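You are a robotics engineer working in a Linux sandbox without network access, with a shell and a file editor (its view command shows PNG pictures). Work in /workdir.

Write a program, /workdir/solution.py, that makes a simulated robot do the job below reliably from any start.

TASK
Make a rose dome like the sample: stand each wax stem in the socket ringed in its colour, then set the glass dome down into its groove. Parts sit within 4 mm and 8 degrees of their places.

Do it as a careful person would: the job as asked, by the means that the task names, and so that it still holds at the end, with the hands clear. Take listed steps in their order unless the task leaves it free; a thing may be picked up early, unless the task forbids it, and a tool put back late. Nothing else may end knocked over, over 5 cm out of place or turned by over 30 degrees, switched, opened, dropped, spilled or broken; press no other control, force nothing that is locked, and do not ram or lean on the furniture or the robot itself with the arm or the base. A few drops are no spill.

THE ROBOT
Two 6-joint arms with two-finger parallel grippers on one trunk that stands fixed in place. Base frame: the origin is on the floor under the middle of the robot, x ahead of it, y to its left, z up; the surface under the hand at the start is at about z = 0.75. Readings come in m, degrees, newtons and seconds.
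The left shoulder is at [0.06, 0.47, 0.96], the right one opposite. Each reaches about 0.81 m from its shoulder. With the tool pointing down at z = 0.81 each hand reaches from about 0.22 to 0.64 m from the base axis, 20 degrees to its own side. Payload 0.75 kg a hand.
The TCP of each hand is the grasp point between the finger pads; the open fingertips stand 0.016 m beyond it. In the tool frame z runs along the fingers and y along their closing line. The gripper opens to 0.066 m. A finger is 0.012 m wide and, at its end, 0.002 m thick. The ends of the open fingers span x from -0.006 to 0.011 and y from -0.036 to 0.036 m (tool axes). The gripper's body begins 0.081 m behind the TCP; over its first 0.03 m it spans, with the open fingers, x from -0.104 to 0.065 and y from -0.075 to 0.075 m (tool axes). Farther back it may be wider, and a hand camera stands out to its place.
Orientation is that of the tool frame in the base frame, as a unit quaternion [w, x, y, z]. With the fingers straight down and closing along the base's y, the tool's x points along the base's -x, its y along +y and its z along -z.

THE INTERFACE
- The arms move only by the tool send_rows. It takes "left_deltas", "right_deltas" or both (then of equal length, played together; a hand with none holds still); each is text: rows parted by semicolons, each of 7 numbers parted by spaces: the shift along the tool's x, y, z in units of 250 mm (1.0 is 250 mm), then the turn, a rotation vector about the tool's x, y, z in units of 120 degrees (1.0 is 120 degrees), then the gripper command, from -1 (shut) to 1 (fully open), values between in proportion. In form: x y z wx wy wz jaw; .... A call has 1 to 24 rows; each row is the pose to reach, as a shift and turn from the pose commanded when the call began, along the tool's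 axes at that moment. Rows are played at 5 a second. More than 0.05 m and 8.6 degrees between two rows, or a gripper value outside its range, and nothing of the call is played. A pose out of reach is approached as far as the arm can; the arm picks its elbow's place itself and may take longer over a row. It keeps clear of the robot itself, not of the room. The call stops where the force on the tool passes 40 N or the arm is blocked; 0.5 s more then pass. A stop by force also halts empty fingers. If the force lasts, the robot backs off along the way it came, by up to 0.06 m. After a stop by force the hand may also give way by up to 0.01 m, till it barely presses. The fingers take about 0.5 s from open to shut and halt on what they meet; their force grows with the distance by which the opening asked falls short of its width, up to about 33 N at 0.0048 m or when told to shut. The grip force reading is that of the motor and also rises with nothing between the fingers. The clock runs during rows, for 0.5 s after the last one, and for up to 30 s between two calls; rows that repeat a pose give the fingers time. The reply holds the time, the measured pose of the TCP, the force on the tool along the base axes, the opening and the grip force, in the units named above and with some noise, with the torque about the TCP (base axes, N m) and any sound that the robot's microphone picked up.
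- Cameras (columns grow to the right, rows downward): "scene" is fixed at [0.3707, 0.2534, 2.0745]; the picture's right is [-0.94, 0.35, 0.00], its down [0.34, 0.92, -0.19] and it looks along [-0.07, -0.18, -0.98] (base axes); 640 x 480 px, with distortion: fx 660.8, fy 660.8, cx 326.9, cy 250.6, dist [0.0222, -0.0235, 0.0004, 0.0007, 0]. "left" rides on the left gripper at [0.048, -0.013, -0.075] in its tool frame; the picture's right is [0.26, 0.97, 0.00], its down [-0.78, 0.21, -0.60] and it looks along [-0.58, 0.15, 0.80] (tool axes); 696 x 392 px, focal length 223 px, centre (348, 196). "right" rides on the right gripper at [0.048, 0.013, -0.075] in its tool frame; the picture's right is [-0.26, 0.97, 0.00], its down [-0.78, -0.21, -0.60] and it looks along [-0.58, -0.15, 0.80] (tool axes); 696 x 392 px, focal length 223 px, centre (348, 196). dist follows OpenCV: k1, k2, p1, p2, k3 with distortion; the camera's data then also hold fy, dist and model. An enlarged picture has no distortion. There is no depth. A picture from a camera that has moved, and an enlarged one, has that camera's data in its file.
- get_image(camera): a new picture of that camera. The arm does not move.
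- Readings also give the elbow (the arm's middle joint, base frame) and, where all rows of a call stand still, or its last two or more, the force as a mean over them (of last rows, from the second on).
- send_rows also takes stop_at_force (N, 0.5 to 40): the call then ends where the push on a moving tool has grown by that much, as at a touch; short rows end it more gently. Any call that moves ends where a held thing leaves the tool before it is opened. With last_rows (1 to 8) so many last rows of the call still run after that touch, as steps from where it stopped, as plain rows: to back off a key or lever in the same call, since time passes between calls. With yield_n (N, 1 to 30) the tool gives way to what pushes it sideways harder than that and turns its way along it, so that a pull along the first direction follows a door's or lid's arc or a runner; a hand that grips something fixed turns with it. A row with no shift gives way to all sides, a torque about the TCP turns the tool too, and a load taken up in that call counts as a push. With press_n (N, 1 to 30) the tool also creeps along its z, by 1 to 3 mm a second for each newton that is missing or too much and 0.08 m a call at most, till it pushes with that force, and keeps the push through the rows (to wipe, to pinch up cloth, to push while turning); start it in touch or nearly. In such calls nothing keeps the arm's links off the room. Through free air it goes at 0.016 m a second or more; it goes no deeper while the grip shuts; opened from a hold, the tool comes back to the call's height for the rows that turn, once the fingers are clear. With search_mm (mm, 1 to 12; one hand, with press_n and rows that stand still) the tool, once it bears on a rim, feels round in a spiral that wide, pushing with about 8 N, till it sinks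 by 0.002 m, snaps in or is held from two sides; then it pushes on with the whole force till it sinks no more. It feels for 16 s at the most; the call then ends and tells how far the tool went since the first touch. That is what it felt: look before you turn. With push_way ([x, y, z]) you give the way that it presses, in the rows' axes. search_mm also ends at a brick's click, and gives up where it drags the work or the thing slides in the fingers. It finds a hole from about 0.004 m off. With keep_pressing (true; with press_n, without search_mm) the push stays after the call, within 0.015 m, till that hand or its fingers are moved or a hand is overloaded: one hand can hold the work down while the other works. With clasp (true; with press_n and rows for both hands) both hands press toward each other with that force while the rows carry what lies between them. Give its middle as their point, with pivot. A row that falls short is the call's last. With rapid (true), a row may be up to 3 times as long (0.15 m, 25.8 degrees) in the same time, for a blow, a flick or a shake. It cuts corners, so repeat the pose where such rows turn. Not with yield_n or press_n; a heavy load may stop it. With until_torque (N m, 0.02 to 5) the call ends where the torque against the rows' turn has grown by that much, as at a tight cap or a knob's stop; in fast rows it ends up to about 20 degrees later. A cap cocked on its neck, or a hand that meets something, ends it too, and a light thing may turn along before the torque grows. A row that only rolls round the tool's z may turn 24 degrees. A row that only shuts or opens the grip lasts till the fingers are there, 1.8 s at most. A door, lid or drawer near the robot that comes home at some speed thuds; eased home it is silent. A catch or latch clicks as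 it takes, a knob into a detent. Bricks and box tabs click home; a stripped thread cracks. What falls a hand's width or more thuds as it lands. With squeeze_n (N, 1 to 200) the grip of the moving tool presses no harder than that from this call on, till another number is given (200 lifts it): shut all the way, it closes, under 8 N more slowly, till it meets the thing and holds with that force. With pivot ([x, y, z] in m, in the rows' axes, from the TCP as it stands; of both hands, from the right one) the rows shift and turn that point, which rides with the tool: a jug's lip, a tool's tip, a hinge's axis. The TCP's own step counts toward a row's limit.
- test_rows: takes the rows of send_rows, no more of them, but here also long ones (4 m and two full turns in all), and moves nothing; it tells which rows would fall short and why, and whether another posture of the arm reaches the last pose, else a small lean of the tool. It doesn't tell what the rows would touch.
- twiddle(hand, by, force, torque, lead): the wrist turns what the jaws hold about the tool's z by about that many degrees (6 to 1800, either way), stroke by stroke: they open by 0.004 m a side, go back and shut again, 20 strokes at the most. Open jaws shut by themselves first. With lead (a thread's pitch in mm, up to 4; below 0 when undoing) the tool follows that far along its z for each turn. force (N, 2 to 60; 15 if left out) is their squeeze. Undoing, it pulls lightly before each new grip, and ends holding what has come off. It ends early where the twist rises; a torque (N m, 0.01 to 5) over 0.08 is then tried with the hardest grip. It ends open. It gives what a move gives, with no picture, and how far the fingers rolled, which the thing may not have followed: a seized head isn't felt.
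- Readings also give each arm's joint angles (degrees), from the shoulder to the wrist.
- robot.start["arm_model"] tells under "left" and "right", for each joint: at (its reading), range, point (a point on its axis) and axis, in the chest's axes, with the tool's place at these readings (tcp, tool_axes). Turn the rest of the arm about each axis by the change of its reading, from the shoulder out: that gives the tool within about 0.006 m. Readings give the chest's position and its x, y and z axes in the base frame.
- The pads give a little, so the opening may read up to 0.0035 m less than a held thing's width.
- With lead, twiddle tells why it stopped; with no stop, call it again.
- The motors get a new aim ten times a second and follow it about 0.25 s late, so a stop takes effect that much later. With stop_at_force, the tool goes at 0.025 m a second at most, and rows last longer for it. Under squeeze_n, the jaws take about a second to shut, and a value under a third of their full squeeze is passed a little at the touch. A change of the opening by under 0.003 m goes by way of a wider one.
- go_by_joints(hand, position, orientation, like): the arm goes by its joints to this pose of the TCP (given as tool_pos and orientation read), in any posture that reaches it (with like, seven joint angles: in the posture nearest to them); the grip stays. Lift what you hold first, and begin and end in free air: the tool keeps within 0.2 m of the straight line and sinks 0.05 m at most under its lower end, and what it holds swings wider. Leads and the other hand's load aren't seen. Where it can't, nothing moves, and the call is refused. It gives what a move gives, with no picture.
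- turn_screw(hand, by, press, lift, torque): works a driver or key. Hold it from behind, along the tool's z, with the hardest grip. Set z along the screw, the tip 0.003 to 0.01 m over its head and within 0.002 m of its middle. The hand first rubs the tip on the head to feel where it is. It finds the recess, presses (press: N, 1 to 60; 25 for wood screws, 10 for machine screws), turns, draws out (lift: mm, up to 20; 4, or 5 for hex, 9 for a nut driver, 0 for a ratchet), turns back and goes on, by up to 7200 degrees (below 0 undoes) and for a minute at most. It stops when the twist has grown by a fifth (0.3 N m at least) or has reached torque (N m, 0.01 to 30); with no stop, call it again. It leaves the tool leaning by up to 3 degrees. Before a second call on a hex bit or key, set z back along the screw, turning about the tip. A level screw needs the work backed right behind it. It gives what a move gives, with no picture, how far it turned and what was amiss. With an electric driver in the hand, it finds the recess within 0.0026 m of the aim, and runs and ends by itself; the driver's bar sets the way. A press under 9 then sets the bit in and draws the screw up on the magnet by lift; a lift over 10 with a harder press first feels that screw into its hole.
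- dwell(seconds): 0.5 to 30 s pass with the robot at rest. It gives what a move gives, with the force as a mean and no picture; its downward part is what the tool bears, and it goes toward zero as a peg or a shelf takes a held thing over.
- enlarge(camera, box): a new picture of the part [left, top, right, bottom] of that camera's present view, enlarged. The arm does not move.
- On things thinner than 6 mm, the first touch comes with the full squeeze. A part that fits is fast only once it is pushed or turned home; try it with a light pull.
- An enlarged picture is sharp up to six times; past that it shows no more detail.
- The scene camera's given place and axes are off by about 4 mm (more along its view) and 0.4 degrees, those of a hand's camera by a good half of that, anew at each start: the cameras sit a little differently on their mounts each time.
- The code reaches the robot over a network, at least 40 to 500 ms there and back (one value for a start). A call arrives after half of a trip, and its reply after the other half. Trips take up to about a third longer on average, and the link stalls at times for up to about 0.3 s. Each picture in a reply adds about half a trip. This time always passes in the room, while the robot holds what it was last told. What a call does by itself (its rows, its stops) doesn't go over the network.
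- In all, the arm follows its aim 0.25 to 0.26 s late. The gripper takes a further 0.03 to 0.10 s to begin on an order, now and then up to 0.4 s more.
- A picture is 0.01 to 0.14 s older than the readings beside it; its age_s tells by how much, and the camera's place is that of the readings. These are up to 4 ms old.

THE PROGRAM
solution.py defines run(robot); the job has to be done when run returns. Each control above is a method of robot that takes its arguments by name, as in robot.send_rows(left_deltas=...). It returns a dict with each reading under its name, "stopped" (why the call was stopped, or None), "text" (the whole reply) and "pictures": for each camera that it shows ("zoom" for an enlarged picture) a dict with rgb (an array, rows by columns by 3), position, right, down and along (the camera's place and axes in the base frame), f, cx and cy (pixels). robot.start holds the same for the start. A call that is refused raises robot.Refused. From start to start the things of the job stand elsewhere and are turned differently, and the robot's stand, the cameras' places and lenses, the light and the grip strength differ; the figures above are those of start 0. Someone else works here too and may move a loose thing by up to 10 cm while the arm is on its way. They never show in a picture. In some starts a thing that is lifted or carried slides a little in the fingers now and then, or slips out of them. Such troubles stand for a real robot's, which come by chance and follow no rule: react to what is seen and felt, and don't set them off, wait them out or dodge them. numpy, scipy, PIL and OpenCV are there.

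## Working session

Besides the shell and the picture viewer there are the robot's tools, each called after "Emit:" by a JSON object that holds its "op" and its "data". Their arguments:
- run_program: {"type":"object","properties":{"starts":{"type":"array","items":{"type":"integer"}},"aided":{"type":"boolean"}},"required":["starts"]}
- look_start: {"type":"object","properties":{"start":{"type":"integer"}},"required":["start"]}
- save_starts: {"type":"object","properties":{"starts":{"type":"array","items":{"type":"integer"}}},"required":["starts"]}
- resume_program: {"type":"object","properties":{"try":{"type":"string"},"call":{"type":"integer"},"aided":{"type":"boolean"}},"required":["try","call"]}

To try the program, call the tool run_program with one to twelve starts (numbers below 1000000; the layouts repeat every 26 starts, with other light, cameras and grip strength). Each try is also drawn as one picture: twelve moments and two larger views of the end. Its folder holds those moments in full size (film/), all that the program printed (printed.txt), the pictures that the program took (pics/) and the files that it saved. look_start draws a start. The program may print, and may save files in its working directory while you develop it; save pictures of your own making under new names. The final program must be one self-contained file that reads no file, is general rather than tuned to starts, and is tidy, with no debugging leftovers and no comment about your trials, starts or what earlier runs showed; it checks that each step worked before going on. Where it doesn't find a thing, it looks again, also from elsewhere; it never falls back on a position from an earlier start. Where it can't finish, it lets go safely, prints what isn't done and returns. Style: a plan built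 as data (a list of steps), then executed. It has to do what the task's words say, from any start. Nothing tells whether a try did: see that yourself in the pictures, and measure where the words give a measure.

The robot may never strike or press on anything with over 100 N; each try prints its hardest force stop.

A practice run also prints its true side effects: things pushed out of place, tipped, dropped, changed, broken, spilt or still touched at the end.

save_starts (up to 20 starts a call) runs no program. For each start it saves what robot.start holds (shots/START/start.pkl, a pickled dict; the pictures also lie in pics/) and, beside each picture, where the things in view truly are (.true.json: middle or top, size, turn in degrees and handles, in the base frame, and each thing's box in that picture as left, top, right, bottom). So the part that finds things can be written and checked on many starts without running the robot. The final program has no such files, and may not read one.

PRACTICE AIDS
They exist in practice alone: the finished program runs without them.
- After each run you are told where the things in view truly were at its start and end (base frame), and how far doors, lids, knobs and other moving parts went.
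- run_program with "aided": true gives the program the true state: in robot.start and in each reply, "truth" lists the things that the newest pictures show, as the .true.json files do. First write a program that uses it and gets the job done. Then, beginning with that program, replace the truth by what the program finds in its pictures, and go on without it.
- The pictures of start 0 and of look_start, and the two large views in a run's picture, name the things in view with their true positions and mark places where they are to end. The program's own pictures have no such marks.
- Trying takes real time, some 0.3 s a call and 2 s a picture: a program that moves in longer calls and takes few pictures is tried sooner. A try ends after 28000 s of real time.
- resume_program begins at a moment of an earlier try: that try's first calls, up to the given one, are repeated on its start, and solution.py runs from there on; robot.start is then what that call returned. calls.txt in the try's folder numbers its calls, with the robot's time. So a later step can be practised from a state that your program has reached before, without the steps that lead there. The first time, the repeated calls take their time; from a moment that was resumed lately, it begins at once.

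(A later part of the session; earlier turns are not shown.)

```bash
cd /workdir; cat src/10_geometry.py src/20_arm.py
```

```text
"""Builds a rose dome: stands six wax stems in their sockets and sets the glass dome over them.

The arms are first calibrated on the plinth's coloured rings. Every part is then located
in several pictures before it is gripped, located again in the fingers, steered into
its place by sight and checked there. The plan, a list of steps, is at the end of the file.
Units are metres, radians and newtons; the parts' profiles are given in millimetres.
"""
import itertools
from contextlib import suppress
from copy import copy
from dataclasses import dataclass, replace
from functools import cache

import cv2
import numpy as np
from scipy.spatial.distance import cdist
from scipy.spatial.transform import Rotation

rad, deg, norm = np.radians, np.degrees, np.linalg.norm

TABLE = 0.75
UP = np.array([0.0, 0.0, 1.0])
LEVEL = np.array([1.0, 1.0, 0.0])


class Setback(Exception):
    """An action did not have the effect it should have had."""


# ---------------------------------------------------------------- geometry

def unit(v):
    return v / np.maximum(norm(v, axis=-1, keepdims=True), 1e-12)


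def angle_between(a, b):
    return np.arccos(np.clip(np.sum(unit(a) * unit(b), axis=-1), -1, 1))


def across(vector, ray):
    """The part of a vector that is square to a ray."""
    return vector - unit(ray) * (vector @ unit(ray))


def heading(angle):
    return np.stack([np.cos(angle), np.sin(angle), np.zeros_like(angle)], axis=-1)


def direction(bearing, rise):
    return heading(bearing) * np.cos(rise)[..., None] + UP * np.sin(rise)[..., None]


def rot_y(angle):
    c, s = np.cos(angle), np.sin(angle)
    return np.array([[c, 0, s], [0, 1.0, 0], [-s, 0, c]])


def rot_z(angle):
    c, s = np.cos(angle), np.sin(angle)
    return np.array([[c, -s, 0], [s, c, 0], [0, 0, 1.0]])


def rot(vector):
    return cv2.Rodrigues(np.array(vector, float))[0]


def rotvec(matrix):
    return Rotation.from_matrix(matrix).as_rotvec()


def swing(a, b):
    """The smallest rotation that takes direction a to direction b."""
    return rot(unit(np.cross(a, b)) * angle_between(a, b))


def axes_from(z, toward_x):
    """Rotations with the given z axes and their x axes as near to `toward_x` as can be."""
    y = unit(np.cross(z, toward_x))
    return np.stack([np.cross(y, z), y, np.broadcast_to(z, y.shape)], axis=-1)


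def pose(rotation=np.eye(3), position=(0, 0, 0)):
    """A 4 x 4 transform, or a stack of them."""
    rotation, position = np.asarray(rotation), np.asarray(position)
    out = np.zeros(np.broadcast_shapes(rotation.shape[:-2], position.shape[:-1]) + (4, 4))
    out[..., :3, :3], out[..., :3, 3], out[..., 3, 3] = rotation, position, 1
    return out


def inverse(frame):
    return np.linalg.inv(frame)


def apply(frame, points):
    """Points (n x 3) carried by a transform, or by each of a stack."""
    return points @ np.swapaxes(frame[..., :3, :3], -1, -2) + frame[..., None, :3, 3]


def shifted(frame, shift):
    return pose(frame[..., :3, :3], frame[..., :3, 3] + shift)


def turned_about(point, rotation):
    return pose(rotation, point - rotation @ point)


def blend(a, b, share):
    """The pose a share of the way from a to b."""
    turn = rot(rotvec(a[:3, :3].T @ b[:3, :3]) * share)
    return pose(a[:3, :3] @ turn, a[:3, 3] + (b[:3, 3] - a[:3, 3]) * share)


def circle(radius, height, count):
    return radius * heading(np.arange(count) * 2 * np.pi / count) + height * UP


def grid(*values):
    """Every combination of the values, one to a row."""
    return np.array(list(itertools.product(*values)), float)


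def ramp(x, zero, one):
    return np.clip((x - zero) / (one - zero), 0, 1)


# ---------------------------------------------------------------- arms

UPPER_ARM = np.array([0.05955, 0.0, 0.3])
FOREARM = 0.3
WRIST_TO_TCP = 0.1998
JOINT_LOW = rad([-175, -104, 2, -175, -105, -175])
JOINT_HIGH = rad([175, 70, 165, 175, 126, 175])
FULL_OPENING, FULL_SQUEEZE, LIGHT_SQUEEZE = 0.066, 200, 5
HAND_LENS = (222.8, 348.0, 196.0, (696, 392))

# Expected size of each error that calibration finds: joint zeros, camera shift and
# turn, base shift and turn.
ERROR_SIZE = np.array([rad(2.5)] * 6 + [0.003] * 3 + [rad(0.3)] * 3
                      + [0.012, 0.012, 0.003] + [rad(0.3), rad(0.3), rad(0.6)])


def finger_section(depth, opening, counts=(2, 2)):
    """Points over the cross-section of the finger at +y, some depth behind its end."""
    return grid(np.linspace(-0.0049 - min(0.4 * depth, 0.03), 0.005 + min(0.29 * depth, 0.021), counts[0]),
                opening / 2 + np.linspace(0.1 * depth - 0.0003, 0.0012 + min(0.47 * depth, 0.0265),
                                          counts[1]), [-depth])


def finger_solids(opening):
    corners = np.vstack([finger_section(depth, opening) for depth in (0, 0.056, 0.072)])
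    return [corners, corners * [1, -1, 1]]


def balls(points, radius):
    """Spheres, as rows of x, y, z and radius."""
    return np.concatenate([points, np.broadcast_to(radius, points.shape[:-1])[..., None]], axis=-1)


def carry(frames, spheres):
    """Spheres carried by a transform, or by each of a stack."""
    return balls(apply(frames, spheres[:, :3]), spheres[:, 3])


def hand_balls(opening):
    """Spheres that cover a hand, in its tip frame."""
    def box(*spans):
        return grid(*(np.linspace(low, high, (high - low) // 25 + 2) / 1000 for low, high in spans))

    finger = np.vstack([balls(finger_section(depth, opening, (3 + (depth > 0.02), 2)), 0.07 * depth)
                        for depth in (0, 0.005, 0.011, 0.018, 0.026, 0.036, 0.047, 0.06, 0.075)])
    body = np.vstack([box((-36, 22), (-71, 71), (-111, -91)), box((-115, -50), (-18, 18), (-149, -112)),
                      box((40, 56), (-21, 21), (-105, -89))])
    wrist = np.outer([-0.13, -0.16, -0.19, -0.215], UP)
    return np.vstack([finger, finger * [1, -1, 1, 1], balls(body, 0.011), balls(wrist, 0.045)])


class Arm:
    """One arm. Its `tip` frame has the tool's axes and lies midway between the fingers' ends.
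    `held` is the part in the fingers, in that frame, and `grip` the way it was taken;
    `claimed` lists tip poses still to come."""

    def __init__(self, robot, name):
        self.robot, self.name = robot, name
        self.side = side = 1 if name == "right" else -1
        start = robot.start
        self.shoulder = np.round(np.add(start["chest position"],
                                        start["arm_model"][name]["point"][1]), 3)
        axes = [[-0.2566 * side, 0.9665, 0], [-0.7752, -0.2058 * side, -0.5973],
                [-0.5773, -0.1532 * side, 0.802]]
        self.mount = pose(rot(rotvec(np.transpose(axes))), [0.0477, 0.0127 * side, -0.0747])
        self.tip_mount = pose(position=[0.0039, 0, 0.016])
        self.errors = np.zeros(len(ERROR_SIZE))
        self.jaw = start[name + "_opening"]
        self.held = self.grip = None
        self.claimed = []
        self.read(start)
        self.command = self.links(self.q)[0]

    # Kinematics

    def links(self, q):
        """The nominal tool pose, and a point on and the direction of each joint's axis."""
        turret = rot_z(self.side * q[0])
        elbow = self.shoulder + turret @ rot_y(q[1]) @ UPPER_ARM
        forearm = turret @ rot_y(q[1] + q[2])
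        wrist = elbow + FOREARM * forearm[:, 2]
        rolled = forearm @ rot_z(self.side * q[3])
        tool = rolled @ rot_y(q[4]) @ rot_z(self.side * q[5])
        points = np.array([self.shoulder, self.shoulder, elbow, wrist, wrist, wrist])
        axes = np.array([self.side * UP, turret[:, 1], turret[:, 1], self.side * forearm[:, 2],
                         rolled[:, 1], self.side * tool[:, 2]])
        return pose(tool, wrist + WRIST_TO_TCP * tool[:, 2]), points, axes

    def gravity(self, q):
        """The torque that the weight of the arm and its load puts on each joint."""
        tool, points, axes = self.links(q)
        shoulder, elbow, wrist = points[1:4]
        mass = np.array([0, 0.8, 0.32, 0.41, 0.12, 0.6, self.held.mass if self.held else 0])
        centre = np.array([shoulder, 0.3 * shoulder + 0.7 * elbow, 0.65 * elbow + 0.35 * wrist,
                           0.16 * elbow + 0.84 * wrist, wrist + 0.045 * tool[:3, 2],
                           tool[:3] @ [-0.012, 0, -0.095, 1], tool[:3, 3]])
        carried = np.triu(np.ones((6, 7))) * mass
        lever = carried @ centre - carried.sum(1)[:, None] * points
        return 9.81 * (lever[:, 0] * axes[:, 1] - lever[:, 1] * axes[:, 0])

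    def friction(self, q):
        """Middle and half width of the band, about its command, in which each joint can rest."""
        torque = self.gravity(q)
        sag = torque * [0, 0.158, 0.125, 0.8, 0.3, 0]
        band = np.array([0.09, 0.15, 0.27, 0.08, 0.13, 0.03]) + abs(torque) * [0, 0.083, 0, 0, 0, 0]
        return rad(sag), rad(band)

    def base(self, errors):
        return shifted(turned_about(self.shoulder, rot(errors[15:18])), errors[12:15])

    def tool_at(self, q, errors):
        return self.base(errors) @ self.links(q + errors[:6])[0]

    def camera_mount(self, errors):
        return pose(rot(errors[9:12]) @ self.mount[:3, :3], self.mount[:3, 3] + errors[6:9])

    def tip_at(self, q):
        return self.tool_at(q, self.errors) @ self.tip_mount

    @property
    def tip(self):
        return self.tip_at(self.q)

    @property
    def carried(self):
        """The held part, in the base frame."""
        return replace(self.held, frame=self.tip @ self.held.frame)

    @property
    def holds_well(self):
        return self.grip.widths[0] < self.opening < self.grip.widths[1]

    @property
    def eye(self):
        """The camera's pose in the tip frame."""
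        return inverse(self.tip_mount) @ self.camera_mount(self.errors)

    def postures(self, tips, errors=None):
        """For a stack of tip poses, the joint angles with the wrist bent either way
        (n x 2 x 6); NaN where out of reach."""
        errors = self.errors if errors is None else errors
        tools = inverse(self.base(errors)) @ tips @ inverse(self.tip_mount)
        wrist = tools[:, :3, 3] - WRIST_TO_TCP * tools[:, :3, 2] - self.shoulder
        upper, crank = norm(UPPER_ARM), np.arctan2(UPPER_ARM[0], UPPER_ARM[2])
        span = norm(wrist, axis=1)
        span = np.where((span < upper + FOREARM - 1e-4) & (span > 0.15), span, np.nan)
        bearing = np.arctan2(wrist[:, 1], wrist[:, 0])
        dip = np.arctan2(norm(wrist[:, :2], axis=1), wrist[:, 2])
        lift = dip - np.arccos((upper**2 + span**2 - FOREARM**2) / (2 * upper * span)) - crank
        pitch = dip + np.arccos((FOREARM**2 + span**2 - upper**2) / (2 * FOREARM * span))
        along = heading(bearing) * np.sin(pitch)[:, None] + UP * np.cos(pitch)[:, None]
        hinge = heading(bearing + np.pi / 2)
        m = np.stack([np.cross(hinge, along), hinge, along], axis=1) @ tools[:, :3, :3]
        q = np.stack([np.stack([self.side * bearing, lift, pitch - lift,
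                                self.side * np.arctan2(way * m[:, 1, 2], way * m[:, 0, 2]),
                                way * np.arccos(np.clip(m[:, 2, 2], -1, 1)),
                                self.side * np.arctan2(way * m[:, 2, 1], -way * m[:, 2, 0])], axis=1)
                      for way in (1, -1)], axis=1) - errors[:6]
        inside = np.all((q > JOINT_LOW + rad(1)) & (q < JOINT_HIGH - rad(1)), axis=2)
        return np.where(inside[..., None], q, np.nan)

    def joints_for(self, tip, near, errors=None):
        """The joint readings nearest to `near` that give this tip pose."""
        options = [q for q in self.postures(tip[None], errors)[0] if np.isfinite(q[0])]
        if not options:
            raise Setback(f"the {self.name} arm cannot reach a pose")
        return min(options, key=lambda q: norm(q - near))

    def body(self, tips, opening=None):
        """For a stack of tip poses, spheres that cover the arm and the hand: as it is, with
        its load, or else empty and opened so far."""
        hand = hand_balls(self.opening if opening is None else opening)
        if self.held and opening is None:
            hand = np.vstack([hand, self.held.balls])
        wrist = tips[:, :3, 3] - (WRIST_TO_TCP + self.tip_mount[2, 3]) * tips[:, :3, 2]
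        span = wrist - self.shoulder
        bend = np.sqrt(np.maximum(FOREARM**2 - np.sum(span**2, axis=1, keepdims=True) / 4, 0))
        elbow = self.shoulder + span / 2 + bend * unit(np.cross(np.cross(span, UP), span))
        limbs = np.concatenate([np.linspace(wrist, elbow, 8, axis=1)[:, 1:],
                                np.linspace(elbow, self.shoulder, 6, axis=1)[:, 1:4]], axis=1)
        return np.concatenate([carry(tips, hand), balls(limbs, 0.058)], axis=1)

    def calibrate(self, sightings, plinth):
        """Fits the arm's errors to (joint readings, plinth pose as the camera saw it) pairs, and
        tells by how much each sighting is then missed."""
        def misses(x):
            errors, rows = x * ERROR_SIZE, []
            for q, seen in sightings:
                expected = inverse(self.tool_at(q, errors) @ self.camera_mount(errors)) @ plinth
                turn = cv2.Rodrigues(expected[:3, :3] @ seen[:3, :3].T)[0].ravel()
                rows += [(expected - seen)[:3, 3] / [0.00025, 0.00025, 0.0004], turn / rad([0.15, 0.15, 0.07])]
            return np.concatenate(rows)

        x, gaps = solve(misses, len(ERROR_SIZE), rounds=10)
        self.errors = x * ERROR_SIZE
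        return 0.00025 * norm(gaps.reshape(-1, 6)[:, :3], axis=1)

    # Motion

    def read(self, reply):
        """Takes over the readings, sharpening the joint angles with the finer positions."""
        q = rad(np.delete(reply[self.name + "_joint angles"], 2))
        tool, points, axes = self.links(q)
        at_tool = np.cross(axes, tool[:3, 3] - points).T
        at_elbow = np.cross(axes, points[2] - points).T * [1, 1, 0, 0, 0, 0]
        slopes = np.vstack([at_tool / 1e-4, at_elbow / 2.5e-4, np.eye(6) / rad(0.04)])
        gaps = np.concatenate([(reply[self.name + "_tool_pos"] - tool[:3, 3]) / 1e-4,
                               (reply[self.name + "_elbow"] - points[2]) / 2.5e-4, np.zeros(6)])
        self.q = q + np.linalg.lstsq(slopes, gaps, rcond=None)[0]
        self.opening, self.force = reply[self.name + "_opening"], reply[self.name + "_ft_force"]

    def play(self, commands, jaws=None, **options):
        """Sends commanded tool poses as rows."""
        jaws = [self.jaw] * len(commands) if jaws is None else jaws
        for first in range(0, len(commands), 24):
            origin, rows = inverse(self.command), []
            for self.command, self.jaw in zip(commands[first:first + 24], jaws[first:]):
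                step = origin @ self.command
                row = [*step[:3, 3] / 0.25, *rotvec(step[:3, :3]) / rad(120),
                       np.clip(2 * self.jaw / FULL_OPENING - 1, -1, 1)]
                rows.append(" ".join(f"{x:.6f}" for x in row))
            try:
                reply = self.robot.send_rows(**{self.name + "_deltas": "; ".join(rows)}, **options)
            except self.robot.Refused as refusal:
                self.command = inverse(origin)
                raise Setback(f"the {self.name} arm would not move: {refusal}") from None
            self.take_reply(reply)

    def take_reply(self, reply):
        self.read(reply)
        if reply["stopped"]:
            self.command = self.links(self.q - self.friction(self.q)[0])[0]
            raise Setback(f"the {self.name} arm was {reply['stopped']}")

    def swing_to(self, q):
        """A long move through free air, by the joints, in legs that bow little."""
        start, middle, end = (self.links(stop)[0][:3, 3] for stop in np.linspace(self.q, q, 3))
        if middle[2] > min(start[2], end[2]) - 0.02 and norm(middle - (start + end) / 2) < 0.08:
            sag, band = self.friction(q)
            with suppress(self.robot.Refused):
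                return self.go_by_joints(q - sag + band * np.sign(q - self.q))
        if np.max(abs(q - self.q)) < rad(20):
            return self.follow(np.linspace(self.q, q, 7)[1:])
        self.swing_to((self.q + q) / 2)
        return self.swing_to(q)

    def go_by_joints(self, aim):
        command = self.links(aim)[0]
        x, y, z, w = Rotation.from_matrix(command[:3, :3]).as_quat().tolist()
        reply = self.robot.go_by_joints(hand=self.name, position=command[:3, 3].tolist(),
                                        orientation=[w, x, y, z], like=np.insert(deg(aim), 2, 0).tolist())
        self.command = command
        self.take_reply(reply)

    def rest(self):
        self.read(self.robot.dwell(seconds=0.5))

    def follow(self, path):
        """Runs through joint angles, leading each moving joint by its friction."""
        commands, last, before = [], self.command, self.q
        travel = np.sum(np.abs(np.diff([self.q, *path], axis=0)), axis=0)
        for q in path:
            sag, band = self.friction(q)
            lead = np.sign(q - before) * ramp(travel, rad(0.01), rad(0.03))
            command = self.links(q - sag + lead * band)[0]
            step = inverse(last) @ command
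            parts = int(max(norm(step[:3, 3]) / 0.045, norm(rotvec(step[:3, :3])) / rad(8))) + 1
            commands += [blend(last, command, (k + 1) / parts) for k in range(parts)]
            last, before = command, q
        self.play(commands)

    def glide(self, target, speed=0.06):
        """Moves the tip along a straight line, easing in and out."""
        origin = self.tip
        way = max(norm(target[:3, 3] - origin[:3, 3]),
                  0.1 * norm(rotvec(origin[:3, :3].T @ target[:3, :3])))
        count = int(np.ceil(5 * way / speed)) + 2
        path = [self.q]
        for share in np.sin(np.linspace(0, np.pi / 2, count + 1)[1:]) ** 1.5:
            path.append(self.joints_for(blend(origin, target, share), path[-1]))
            if np.max(abs(path[-1] - path[-2])) > rad(40):
                raise Setback(f"the {self.name} wrist would have to flip")
        self.follow(path[1:])

    def settle(self, target, tolerance, rounds=3):
        """Takes up what friction has left of a move."""
        for _ in range(rounds):
            if norm((self.tip - target)[:3, 3] * [1, 1, 0.6]) < tolerance:
                return
            sag, band = self.friction(self.q)
            aim = self.joints_for(self.command @ self.tip_mount, self.q, 0 * self.errors)
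            gap = 0.8 * (self.joints_for(target, self.q) - self.q)
            slack = np.maximum(0.8 * band - np.sign(gap) * (aim + sag - self.q), 0)
            command = self.links(aim + gap + np.sign(gap) * slack * ramp(abs(gap), rad(0.01), rad(0.05)))[0]
            self.play([blend(self.command, command, 0.7), command, command])

    def relax(self):
        """Stops pressing on whatever the hand or its load touches."""
        self.play([self.links(self.q - self.friction(self.q)[0])[0]] * 2)

    def set_jaw(self, width, rows=1, advance=0.0, **options):
        """Moves the fingers to an opening, and the hand by `advance` along them meanwhile."""
        shares = np.linspace(0, 1, rows + 1)[1:]
        self.play(self.command @ pose(position=np.outer(shares, advance * UP)),
                  self.jaw + shares * (width - self.jaw), **options)
```

```bash
cd /workdir; cat src/30_view.py src/40_parts.py
```

```text
# ---------------------------------------------------------------- pictures

class View:
    """A picture with its camera's pose. `field(name)` tells, from 0 to 1, how much each
    pixel looks like that material."""

    def __init__(self, rgb, camera, f, cx, cy):
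        self.rgb, self.camera, self.f, self.centre = rgb, camera, f, np.array([cx, cy]) - 0.5
        self.seen = np.ones(rgb.shape[:2], np.float32)
        self.fields = {}

    @property
    def origin(self):
        return self.camera[:3, 3]

    def project(self, points, camera=None):
        camera = self.camera if camera is None else camera
        local = (points - camera[:3, 3]) @ camera[:3, :3]
        return self.centre + self.f * local[..., :2] / np.maximum(local[..., 2:], 1e-3)

    def rays(self, pixels):
        flat = (np.asarray(pixels, float) - self.centre) / self.f
        return unit(flat @ self.camera[:3, :2].T + self.camera[:3, 2])

    def on_level(self, pixels, height):
        rays = self.rays(pixels)
        return self.origin + rays * ((height - self.origin[2]) / rays[..., 2])[..., None]

    def scale(self, point):
        """Pixels per metre at a point."""
        return self.f / max((point - self.origin) @ self.camera[:3, 2], 0.02)

    def around(self, pixel, half):
        """The square part of this view around a pixel."""
        left, top = np.maximum(np.round(pixel).astype(int) - half, 0)
        return View(self.rgb[top:top + 2 * half, left:left + 2 * half], self.camera, self.f,
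                    *(self.centre + 0.5 - [left, top]))

    def field(self, name, blur=0.0):
        key = name, round(blur, 1)
        if key not in self.fields:
            self.fields[key] = (cv2.GaussianBlur(self.field(name), (0, 0), key[1]) if key[1]
                                else self.material(name).astype(np.float32))
        return self.fields[key]

    def material(self, name):
        image = cv2.GaussianBlur(self.rgb, (0, 0), 0.7)
        light = image.max(axis=2)
        red, green, blue = np.moveaxis(np.log(image + 8), 2, 0)
        rg, gb = red - green, green - blue
        return {
            "green": lambda: ramp(rg, -0.02, -0.17) * ramp(gb, 0.05, 0.2) * ramp(light, 8, 18),
            "red": lambda: ramp(rg, 0.55, 0.85) * ramp(gb, 0.9, 0.6),
            "yellow": lambda: (ramp(gb, 0.55, 0.8) * ramp(rg, 0.6, 0.45) * ramp(rg, -0.05, 0.05)
                               * ramp(light, 50, 90)),
            "pink": lambda: (ramp(rg, 0.15, 0.3) * ramp(gb, 0.1, 0.0) * ramp(rg, 1.0, 0.8)
                             * ramp(light, 70, 120)),
            "gold": lambda: ramp(gb, 0.5, 0.9) * ramp(rg, 0.0, 0.1),
            "brass": lambda: ramp(gb, 0.05, 0.5),
            "wood": lambda: ramp(gb, 0.15, 0.3) * ramp(rg, 0.05, 0.12) * ramp(light, 90, 120),
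            "brown": lambda: ramp(rg + gb, 0.05, 0.22) * ramp(rg, 0, 0.07) * ramp(light, 160, 120),
            "shade": lambda: -red,
            "glass": lambda: -blue,
        }[name]()

    def hide(self, pieces, margin=2):
        """Marks what lies behind these convex solids as not seen."""
        for corners in pieces:
            if np.min((corners - self.origin) @ self.camera[:3, 2]) > 0.005:
                hull = cv2.convexHull(np.round(self.project(corners)).astype(np.int32))
                cv2.fillConvexPoly(self.seen, hull, 0)
                cv2.polylines(self.seen, [hull], True, 0, 2 * margin + 1)

    def hiding(self, parts, margin=4):
        """A copy of the view in which these parts are hidden."""
        view = copy(self)
        view.seen = self.seen.copy()
        view.hide([solid for part in parts for solid in part.solids], margin)
        return view

    def find_edges(self, name, pixels, outward, reach, walls):
        """Along each outward normal, where the material ends, and how clearly. A wall of glass
        shows as two faint steps, `walls` pixels apart, of which the outer may go either way."""
        steps = np.arange(-reach - 3, reach + 3.01, 0.5)
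        track = pixels[:, None] + outward[:, None] * steps[:, None]
        kernel = -np.arange(-6, 7) * np.exp(-np.arange(-6, 7) ** 2 / 18)
        kernel = (kernel / kernel[:6].sum()).astype(np.float32)
        drop = cv2.filter2D(sample(self.field(name), track), -1, kernel[None])
        if walls.any():
            inner = sample(self.field(name), track - (walls[:, None] * outward)[:, None])
            inner = cv2.filter2D(inner, -1, kernel[None])
            faint = cv2.dilate(np.maximum(abs(drop), abs(inner)), np.ones((1, 15), np.uint8)) < 0.5
            drop = faint * (0.12 * np.tanh(np.maximum(drop, -0.5 * drop) / 0.15) + 0.15 * np.tanh(inner / 0.15))
        drop *= cv2.erode(sample(self.seen, track), np.ones((1, 11), np.uint8))
        drop, steps = drop[:, 5:-5], steps[5:-5]
        best = np.argmax((drop * (1 - 0.3 * (steps / reach) ** 2))[:, 1:-1], axis=1) + 1
        before, peak, after = (drop[np.arange(len(best)), best + k] for k in (-1, 0, 1))
        fine = np.clip(0.5 * (before - after) / np.minimum(before - 2 * peak + after, -1e-6), -1, 1)
        return pixels + outward * (steps[best] + 0.5 * fine)[:, None], peak


def sample(image, pixels):
    """Bilinear values of an image; zero outside it."""
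    flat = pixels.reshape(-1, 2).astype(np.float32)
    table = np.resize(flat, (len(flat) // 1024 + 1, 1024, 2))
    return cv2.remap(image, table, None, cv2.INTER_LINEAR).ravel()[:len(flat)].reshape(pixels.shape[:-1])


def outline(view, corners, spacing):
    """Points along the outline of a convex solid in a view, and their outward normals there."""
    pixels = view.project(corners)
    order = cv2.convexHull(pixels.astype(np.float32), returnPoints=False).ravel()
    ends = np.roll(order, -1)
    sides = pixels[ends] - pixels[order]
    run = np.concatenate([[0], np.cumsum(norm(sides, axis=1))])
    at = np.linspace(0, run[-1], int(np.clip(run[-1] / spacing, 16, 400)), endpoint=False)
    side = np.searchsorted(run, at, side="right") - 1
    share = ((at - run[side]) / (run[side + 1] - run[side]))[:, None]
    points = corners[order[side]] * (1 - share) + corners[ends[side]] * share
    normals = unit(sides[side][:, ::-1] * [1, -1])
    return points, normals * np.sign(np.sum((view.project(points) - pixels.mean(0)) * normals))


def best_shift(view, marks, reach):
    """The shift in the picture, within `reach` pixels, that best lays weighted marks on their
    materials; marks are (material, pixels, weight)."""
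    reach = int(reach)
    total = np.zeros((2 * reach + 1, 2 * reach + 1), np.float32)
    for name, pixels, weight in marks:
        padded = np.pad(view.field(name, 1.5), 2 * reach + 1)
        for u, v in np.round(pixels).astype(int) + reach + 1:
            window = padded[max(v, 0):max(v + 2 * reach + 1, 0), max(u, 0):max(u + 2 * reach + 1, 0)]
            if window.shape == total.shape:
                total += weight / len(pixels) * window
    row, column = np.unravel_index(np.argmax(total), total.shape)
    return np.array([column, row]) - reach, total[row, column]


def solve(residuals, count, rounds=6):
    """Robust least squares over unknowns that each have a unit Gaussian prior. Gives the
    unknowns and the residuals."""
    x = np.zeros(count)
    for index in range(rounds):
        gap = residuals(x)
        if index % 2 == 0:
            slopes = np.stack([(residuals(x + 1e-4 * e) - gap) / 1e-4 for e in np.eye(count)], axis=1)
        width = max(1.5, 2 * np.median(abs(gap))) if len(gap) else 1
        weighted = slopes.T / (1 + (gap / width) ** 2)
        stiffness = weighted @ slopes + np.eye(count)
        x = x - np.linalg.solve(stiffness, weighted @ gap + x)
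    return x, residuals(x)


class Eyes:
    """Takes pictures, balances their colours and gives them their calibrated poses."""

    def __init__(self, robot, arms):
        self.robot, self.arms = robot, arms
        picture = robot.start["pictures"]["scene"]
        axes = np.stack([picture["right"], picture["down"], picture["along"]], axis=1)
        self.scene_pose = pose(rot(rotvec(axes)), picture["position"])
        self.scene_lens = picture["f"], picture["cx"], picture["cy"], picture["rgb"].shape[1::-1]
        self.whites = {name: [] for name in ("scene", *arms)}

    def pose_and_lens(self, name):
        if name == "scene":
            return self.scene_pose, self.scene_lens
        return self.arms[name].tip @ self.arms[name].eye, HAND_LENS

    def balance(self, name, view):
        """Scales a view's colours so that the table top is a light grey."""
        rows, columns = np.nonzero(view.seen[::4, ::4])
        ahead = view.on_level(4 * np.stack([columns, rows], axis=1), TABLE)[:, 0] > 0.33
        pixels = view.rgb[4 * rows[ahead], 4 * columns[ahead]]
        light = pixels.max(axis=1)
        pale = pixels[(pixels.min(axis=1) > 0.72 * light) & (light > 110)]
        gain = 1.0
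        if len(pale) > 1000:
            gain = 200 / np.median(pale[:, 1])
            pale = pale[pale.max(axis=1) < 250]
        if len(pale) > 1000:
            self.whites[name].append(np.median(pale / pale[:, 1:2], axis=0))
        view.rgb *= gain / np.median(self.whites[name] or [np.ones(3)], axis=0)

    def crop(self, name, box):
        """An enlarged view of a box in a camera's picture."""
        picture = self.robot.enlarge(camera=name, box=[int(round(x)) for x in box])["pictures"]["zoom"]
        view = View(picture["rgb"].astype(np.float32), self.pose_and_lens(name)[0],
                    picture["f"], picture["cx"], picture["cy"])
        for arm in self.arms.values():
            view.hide([apply(arm.tip, piece) for piece in finger_solids(arm.opening)])
        self.balance(name, view)
        return view

    def look(self, name, points, margin):
        """The closest view that holds these points with a margin around them."""
        self.arms[name].rest()
        camera, (f, cx, cy, size) = self.pose_and_lens(name)
        local = apply(inverse(camera), np.atleast_2d(points))
        depth = np.maximum(local[:, 2:], 0.02)
        pixels, pad = [cx, cy] + f * local[:, :2] / depth, f * margin / depth
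        low, high = np.clip([(pixels - pad).min(0), (pixels + pad).max(0)], 0, size)
        half = np.clip(np.max((high - low) / size), 1 / 6, 1) * np.array(size) / 2
        middle = np.clip((low + high) / 2, half, size - half)
        return self.crop(name, [*(middle - half), *(middle + half)])

    def tiles(self, name):
        """The whole picture of a camera as four enlarged views."""
        for arm in self.arms.values():
            arm.rest()
        size = np.array(self.pose_and_lens(name)[1][3])
        return [self.crop(name, [*(size * corner), *(size * np.add(corner, 0.525))])
                for corner in itertools.product((0, 0.475), repeat=2)]


MAP_CORNER, MAP_SIZE, MAP_LEVEL = np.array([0.85, 0.65]), (1200, 720), TABLE + 0.008


def top_view(tiles):
    """Views taken from one place, joined into a view straight down with a millimetre to the pixel."""
    origin = tiles[0].origin
    camera = pose([[0, -1, 0], [-1, 0, 0], [0, 0, -1]], origin)
    centre = 1000 * (MAP_CORNER - origin[:2])[::-1]
    view = View(np.zeros(MAP_SIZE[::-1] + (3,), np.float32), camera,
                1000 * (origin[2] - MAP_LEVEL), *centre)
    view.seen[:] = 0
    ground = view.on_level(np.stack(np.meshgrid(*map(np.arange, MAP_SIZE)), axis=-1), MAP_LEVEL)
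    layers = []
    for tile in tiles:
        source = tile.project(ground).astype(np.float32)
        layers.append((cv2.remap(tile.seen, source, None, cv2.INTER_LINEAR) > 0.999,
                       cv2.remap(tile.rgb, source, None, cv2.INTER_LINEAR)))
    for covered, rgb in sorted(layers, key=lambda layer: -layer[0].sum()):
        shared, new = covered & (view.seen > 0), covered & (view.seen == 0)
        gain = np.median((view.rgb[shared] + 1) / (rgb[shared] + 1)) if shared.sum() > 200 else 1
        view.rgb[new], view.seen[new] = gain * rgb[new], 1
    return view


# ---------------------------------------------------------------- parts

def lathe(profile, count=32):
    """The corners of a solid of revolution, from (radius, height) pairs in millimetres."""
    return np.vstack([circle(radius / 1000, height / 1000, count) for radius, height in profile])


@dataclass
class Piece:
    """A convex solid of one material. Between the heights in `span` its outline is true to
    `rough`, and shows as a step of at least `clarity` in the material's field."""
    material: str
    corners: np.ndarray
    rough: float = 0.0002
    span: tuple = (-1.0, 1.0)
    clarity: float = 0.35
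    wall: float = 0.0


def axis_frame(origin, axis):
    """A frame with its z along an axis and its y level."""
    return pose(axes_from(axis, UP + [1e-6, 0, 0]), origin)


# The plinth's frame lies in the middle of its top face, with x toward the red socket.
PLINTH_HEIGHT, PLINTH_RADIUS, GROOVE_DEPTH, SOCKET_DEPTH = 0.028, 0.058, 0.018, 0.018
SOCKETS = {name: (colour, radius * heading(rad(angle))) for name, colour, radius, angle in [
    ("red rose", "red", 0.020, 0), ("yellow rose", "yellow", 0.020, 120),
    ("pink rose", "pink", 0.020, 240), ("left sprig", "green", 0.027, 60),
    ("front sprig", "green", 0.027, 180), ("right sprig", "green", 0.027, 300)]}
RINGS = [Piece(colour, place + circle(0.0072, 0, 32)) for colour, place in SOCKETS.values()]
PLINTH_BODY = Piece("brown", lathe([(57.1, -25.65), (58, -10.85), (56.2, -8.95), (39, 0)], 72),
                    0.0003, span=(-1, -0.008))

# The dome's frame lies in the middle of its rim.
DOME_RADIUS, KNOB_HEIGHT = 0.047, 0.157
GLASS = Piece("glass", lathe([(47, 0), *(47 * heading(rad(np.arange(0, 90, 12)))[:, :2] + [0, 93.7])], 64),
              0.0005, clarity=0.04, wall=0.0026)
KNOB = Piece("brass", lathe([(6, 149), (11.8, 151.3), (11.8, 163), (8.5, 165.8), (1, 167)]), 0.0005, span=(0.151, 1))

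BLOCK_SIZE = np.array([0.17, 0.11, 0.025])
BLOCK = Piece("wood", BLOCK_SIZE * list(itertools.product((-0.5, 0.5), (-0.5, 0.5), (0, 1))), 0.001)

STALK_RADIUS = 0.002
STEM_LENGTH = {"green": 0.062, "yellow": 0.070, "pink": 0.092, "red": 0.114}
ROSE_HEAD = np.array([(4, -24.5), (7.5, -23), (10.5, -19), (13, -13), (15, -6), (9, 0)])
SPRIG_LEAVES = np.array([(3, 27), (7, 34), (10, 42), (10, 48), (4.5, 55), (1, 62)])
SPRIG_BUD = [(2.4, 44), (4.3, 50), (4.3, 55.5), (0.9, 62)]


def head_profile(colour):
    return SPRIG_LEAVES if colour == "green" else ROSE_HEAD + [0, 1000 * STEM_LENGTH[colour]]


def head_middle(colour):
    return STEM_LENGTH[colour] - (0.019 if colour == "green" else 0.011)


def bare_length(colour):
    return 0.026 if colour == "green" else STEM_LENGTH[colour] - 0.031


def lying_slope(colour):
    """How steeply a stem rises from foot to head when it lies on a level surface."""
    radius, height = head_profile(colour).T / 1000
    return np.arctan(np.max((radius - STALK_RADIUS) / height))


@dataclass(eq=False)
class Part:
    """Something to be handled. Its frame lies at its foot, with z toward its top."""
    frame: np.ndarray

    @property
    def foot(self):
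        return self.frame[:3, 3]

    @property
    def axis(self):
        return self.frame[:3, 2]

    @property
    def is_lying(self):
        return self.axis[2] < 0.9

    @property
    def ends(self):
        return self.foot + np.outer([0, self.length], self.axis)

    @property
    def middle(self):
        return self.ends.mean(axis=0)


class Dome(Part):
    name, length, mass, pieces = "dome", 0.167, 0.35, [GLASS, KNOB]

    @property
    def knob(self):
        return self.foot + KNOB_HEIGHT * self.axis

    @property
    def solids(self):
        return [apply(self.frame, piece.corners) for piece in self.pieces]

    @property
    def balls(self):
        heights, radii = [*np.linspace(0.018, 0.094, 5), KNOB_HEIGHT], [0.051] * 5 + [0.016]
        return balls(self.foot + np.outer(heights, self.axis), radii)

    @property
    def hanging(self):
        """The dome as it would hang from where its knob is."""
        return Dome(pose(position=self.knob - KNOB_HEIGHT * UP))

    def measure(self, views, shift, turn):
        """The fit of this part in some views, within about `shift` and `turn` of where it is."""
        moves = (grid(*[np.linspace(-2, 2, 25)] * 3) * shift) @ self.frame[:3, :3].T
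        gold = sum(sample(view.field("gold", round(0.006 * view.scale(self.knob))), view.project(self.knob + moves))
                   for view in views)
        guesses = [self.frame @ turned_about(KNOB_HEIGHT * UP, rot_y(share * np.max(turn))) for share in (0, -1, 1)]
        fits = [fit_outline(views, self.pieces, shifted(guess, move), np.minimum(shift, 0.003),
                            np.minimum(turn, 0.04) * LEVEL, (0.008, 0.005, 0.003, 0.0015), pivot=KNOB_HEIGHT)
                for move in (0, moves[np.argmax(gold - 4 * norm(moves, axis=1))]) for guess in guesses]
        return max(fits, key=lambda fit: fit.strength)


@dataclass(eq=False)
class Stem(Part):
    colour: str
    mass = 0.0

    @property
    def name(self):
        return self.colour + " stem"

    @property
    def is_rose(self):
        return self.colour != "green"

    @property
    def length(self):
        return STEM_LENGTH[self.colour]

    @property
    def head(self):
        return self.foot + head_middle(self.colour) * self.axis

    @property
    def pieces(self):
        """The stalk and the head."""
        bare = bare_length(self.colour)
        stalk = Piece("green", lathe([(1.2, 0), (1.85, 1.5), (1.85, 1000 * bare + 10)], 16),
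                      span=(-1, bare - 0.001))
        if not self.is_rose:
            return [stalk, Piece("green", lathe(SPRIG_BUD), 0.0003, span=(0.051, 1))]
        return [stalk, Piece(self.colour, lathe(head_profile(self.colour)), 0.0012, span=(bare + 0.01, 1))]

    @property
    def solids(self):
        return [apply(self.frame, corners)
                for corners in (self.pieces[0].corners, lathe(head_profile(self.colour) * [1.15, 1]))]

    @property
    def balls(self):
        radius, height = np.vstack([(2, 0), (2, 1000 * bare_length(self.colour)),
                                    head_profile(self.colour)]).T / 1000
        along = np.arange(0.002, self.length - 0.005, 0.003)
        size = np.minimum(0.93 * np.interp(along, height, radius), self.length + 0.005 - along)
        return balls(self.foot + np.outer(along, self.axis), size)

    def measure(self, views, shift, turn):
        """The fit of this part in some views, within about `shift` and `turn` of where it is."""
        return fit_outline(views, self.pieces, search_stem(views, self, shift, turn), np.minimum(shift, 0.002),
                           np.minimum(turn, 0.04) * LEVEL, (0.002, 0.001), pivot=self.length / 2)


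def stem_scores(view, colour, heads, axes, blur):
    """How well a stem, at each of these head places and directions, explains a view: up to 1
    for the head, and 1 for every 30 mm of stalk that shows as a thin green line."""
    def cover(material, marks):
        pixels = view.project(feet[:, None] + marks @ plane)
        return sample(view.field(material, blur), pixels), sample(view.seen, pixels)

    feet, sideways = heads - head_middle(colour) * axes, np.cross(axes, unit(heads - view.origin))
    plane = np.stack([axes, unit(sideways)], axis=1)
    flank = [0, STALK_RADIUS + 0.002 + blur]
    blur = np.round(blur * view.scale(heads.mean(axis=0)))

    stalk = np.outer(np.arange(0.001, bare_length(colour), 0.002), [1, 0])
    line, seen = cover("green", stalk)
    line = line - (cover("green", stalk + flank)[0] + cover("green", stalk - flank)[0]) / 2
    score = np.sum((line - 0.12) * seen, axis=1) * norm(sideways, axis=1) * 0.002 / 0.03

    head = head_profile(colour)[1:5, ::-1] / 1000
    inner = np.vstack([head * [1, share] for share in (-0.55, 0, 0.55)])
    outer = np.vstack([(head + [0, 0.005]) * [1, side] for side in (-1, 1)]
                      + [[STEM_LENGTH[colour] + 0.005, 0]] * 2)
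    for marks, weight in (inner, 1.0), (outer, -0.6):
        share, seen = cover(colour, marks)
        score += weight * np.mean(share * seen + 0.25 * (1 - seen), axis=1)
    return score


def search_stem(views, stem, shift, turn):
    """The stem's best frame near a guess, by a random search that narrows round by round."""
    random = np.random.default_rng(0)
    head, own_axes = stem.head, stem.frame[:3, :3]
    heads, axes = head[None], stem.axis[None]
    for share, blur in (1, 0.003), (0.45, 0.002), (0.2, 0.002), (0.1, 0.001), (0.04, 0.001):
        parents = random.integers(len(heads), size=1500)
        noise = share * random.normal(size=(2, 1500, 3)) * random.random((2, 1500, 1)) * 1.5
        heads = np.vstack([heads, heads[parents] + (shift * noise[0]) @ own_axes.T])
        axes = np.vstack([axes, unit(axes[parents] + np.cross((turn * noise[1]) @ own_axes.T, axes[parents]))])
        scores = sum(stem_scores(view, stem.colour, heads, axes, blur) for view in views)
        strays = np.hstack([(heads - head) @ own_axes / shift, np.cross(stem.axis, axes) @ own_axes / turn])
        best = np.argsort(0.02 * np.sum(strays**2, axis=1) - scores)[:25]
        heads, axes = heads[best], axes[best]
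    return pose(axes_from(axes[0], stem.frame[:3, 0]), heads[0] - head_middle(stem.colour) * axes[0])


@dataclass
class Fit:
    """A fitted frame. `support` is, for each view and piece, the share of the visible outline
    that was found; `strength` grows with how clear and close the edges are."""
    frame: np.ndarray
    support: np.ndarray
    strength: float


def match_outline(view, piece, frame, reach):
    """Rows of (point of the piece, edge found for it, normal / tolerance, clarity), and how
    many points were looked for."""
    scale = view.scale(apply(frame, piece.corners).mean(axis=0))
    points, normals = outline(view, apply(frame, piece.corners), max(3.0, 0.0012 * scale))
    pixels, points = view.project(points), apply(inverse(frame), points)
    wanted = ((points[:, 2] > piece.span[0]) & (points[:, 2] < piece.span[1])
              & (sample(view.seen, pixels) > 0.99))
    edges, clarity = view.find_edges(piece.material, pixels, normals, max(2.5, round(reach * scale)),
                                     piece.wall * scale * (points[:, 2] > 0.001))
    rows = np.column_stack([points, edges, normals / np.hypot(0.7, piece.rough * scale), clarity / piece.clarity])
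    return rows[wanted & (clarity > piece.clarity)], wanted.sum()


def fit_outline(views, pieces, guess, shift, turn, reaches=(0.003, 0.002, 0.0012), slack=0.0003, pivot=0.0):
    """Moves a frame, by about `shift` and `turn` in its own axes, until the pieces' outlines lie
    on the edges in the views. It turns about the height `pivot`; each view may be off by `slack`."""
    def moved(x):
        return guess @ shifted(turned_about(pivot * UP, rot(x[3:6] * turn)), x[:3] * shift)

    def misses(x, k, rows):
        offset = x[6 + 2 * k:8 + 2 * k] * slack * views[k].scale(guess[:3, 3])
        pixels = views[k].project(apply(moved(x), rows[:, :3])) + offset
        return np.sum((pixels - rows[:, 3:5]) * rows[:, 5:7], axis=1)

    x = np.zeros(6 + 2 * len(views))
    for reach in reaches:
        matches = [[match_outline(view, piece, moved(x), reach + piece.rough) for piece in pieces]
                   for view in views]
        tables = [np.vstack([rows for rows, _ in match]) for match in matches]
        x, _ = solve(lambda x: np.concatenate(
            [misses(x, k, rows) for k, rows in enumerate(tables)]), len(x))
    support = [[np.sum(abs(misses(x, k, rows)) < 2) / max(count, 8) for rows, count in match]
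               for k, match in enumerate(matches)]
    strength = sum(rows[:, 7] @ np.exp(-misses(x, k, rows) ** 2 / 2) / max(count, 8)
                   for k, match in enumerate(matches) for rows, count in match)
    return Fit(moved(x), np.array(support), strength)


def standing_stem(plinth, name):
    colour, place = SOCKETS[name]
    return Stem(plinth @ pose(position=place - SOCKET_DEPTH * UP), colour)


def seated_dome(plinth):
    return Dome(shifted(plinth, -GROOVE_DEPTH * UP))


def align_plinth(view, guess, planted, reach):
    """The plinth's frame, moved across the view by up to `reach` so that its body, the free rings
    and the heads of the planted stems lie on their colours, and a score for that."""
    def marks(material, points, weight):
        return material, view.project(apply(guess, points)), weight

    scale = view.scale(guess[:3, 3])
    spots = [marks(colour, place + circle(0.0055, (name in planted) * (head_middle(colour) - SOCKET_DEPTH), 10),
                   1 / 6) for name, (colour, place) in SOCKETS.items()]
    shift, score = best_shift(view, spots + [marks("brown", circle(0.053, -0.009, 24), 0.5)], reach * scale)
    return shifted(guess, view.camera[:3, :2] @ shift / scale), score


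def fit_plinth(view, guess, planted, reach, tilt):
    """The plinth's frame in a view, within about `reach` and `tilt` of a guess, and the share of
    its rings and rim that bear it out."""
    shift, turn = np.minimum(reach / 3, [0.01, 0.01, 0.002 + 0.1 * tilt]), np.array([tilt, tilt, 0.06])
    aligned, options = align_plinth(view, guess, planted, reach)[0], []
    for frame, first, reaches in [(guess, RINGS + [PLINTH_BODY], [0.002]), (guess, [PLINTH_BODY], [0.01, 0.005]),
                                  (aligned, RINGS, [0.005, 0.003]), (aligned, [PLINTH_BODY], [0.01, 0.005])]:
        clear = view.hiding([standing_stem(frame, name) for name in planted])
        frame = fit_outline([clear], first, frame, shift, turn, reaches, 0).frame
        fit = fit_outline([clear], RINGS + [PLINTH_BODY], frame, shift, turn, (reaches[-1], 0.002, 0.0015, 0.001), 0)
        options.append((fit.frame, (fit.support[0, :-1].mean() + fit.support[0, -1]) / 2))
    return max(options, key=lambda option: option[1])
```

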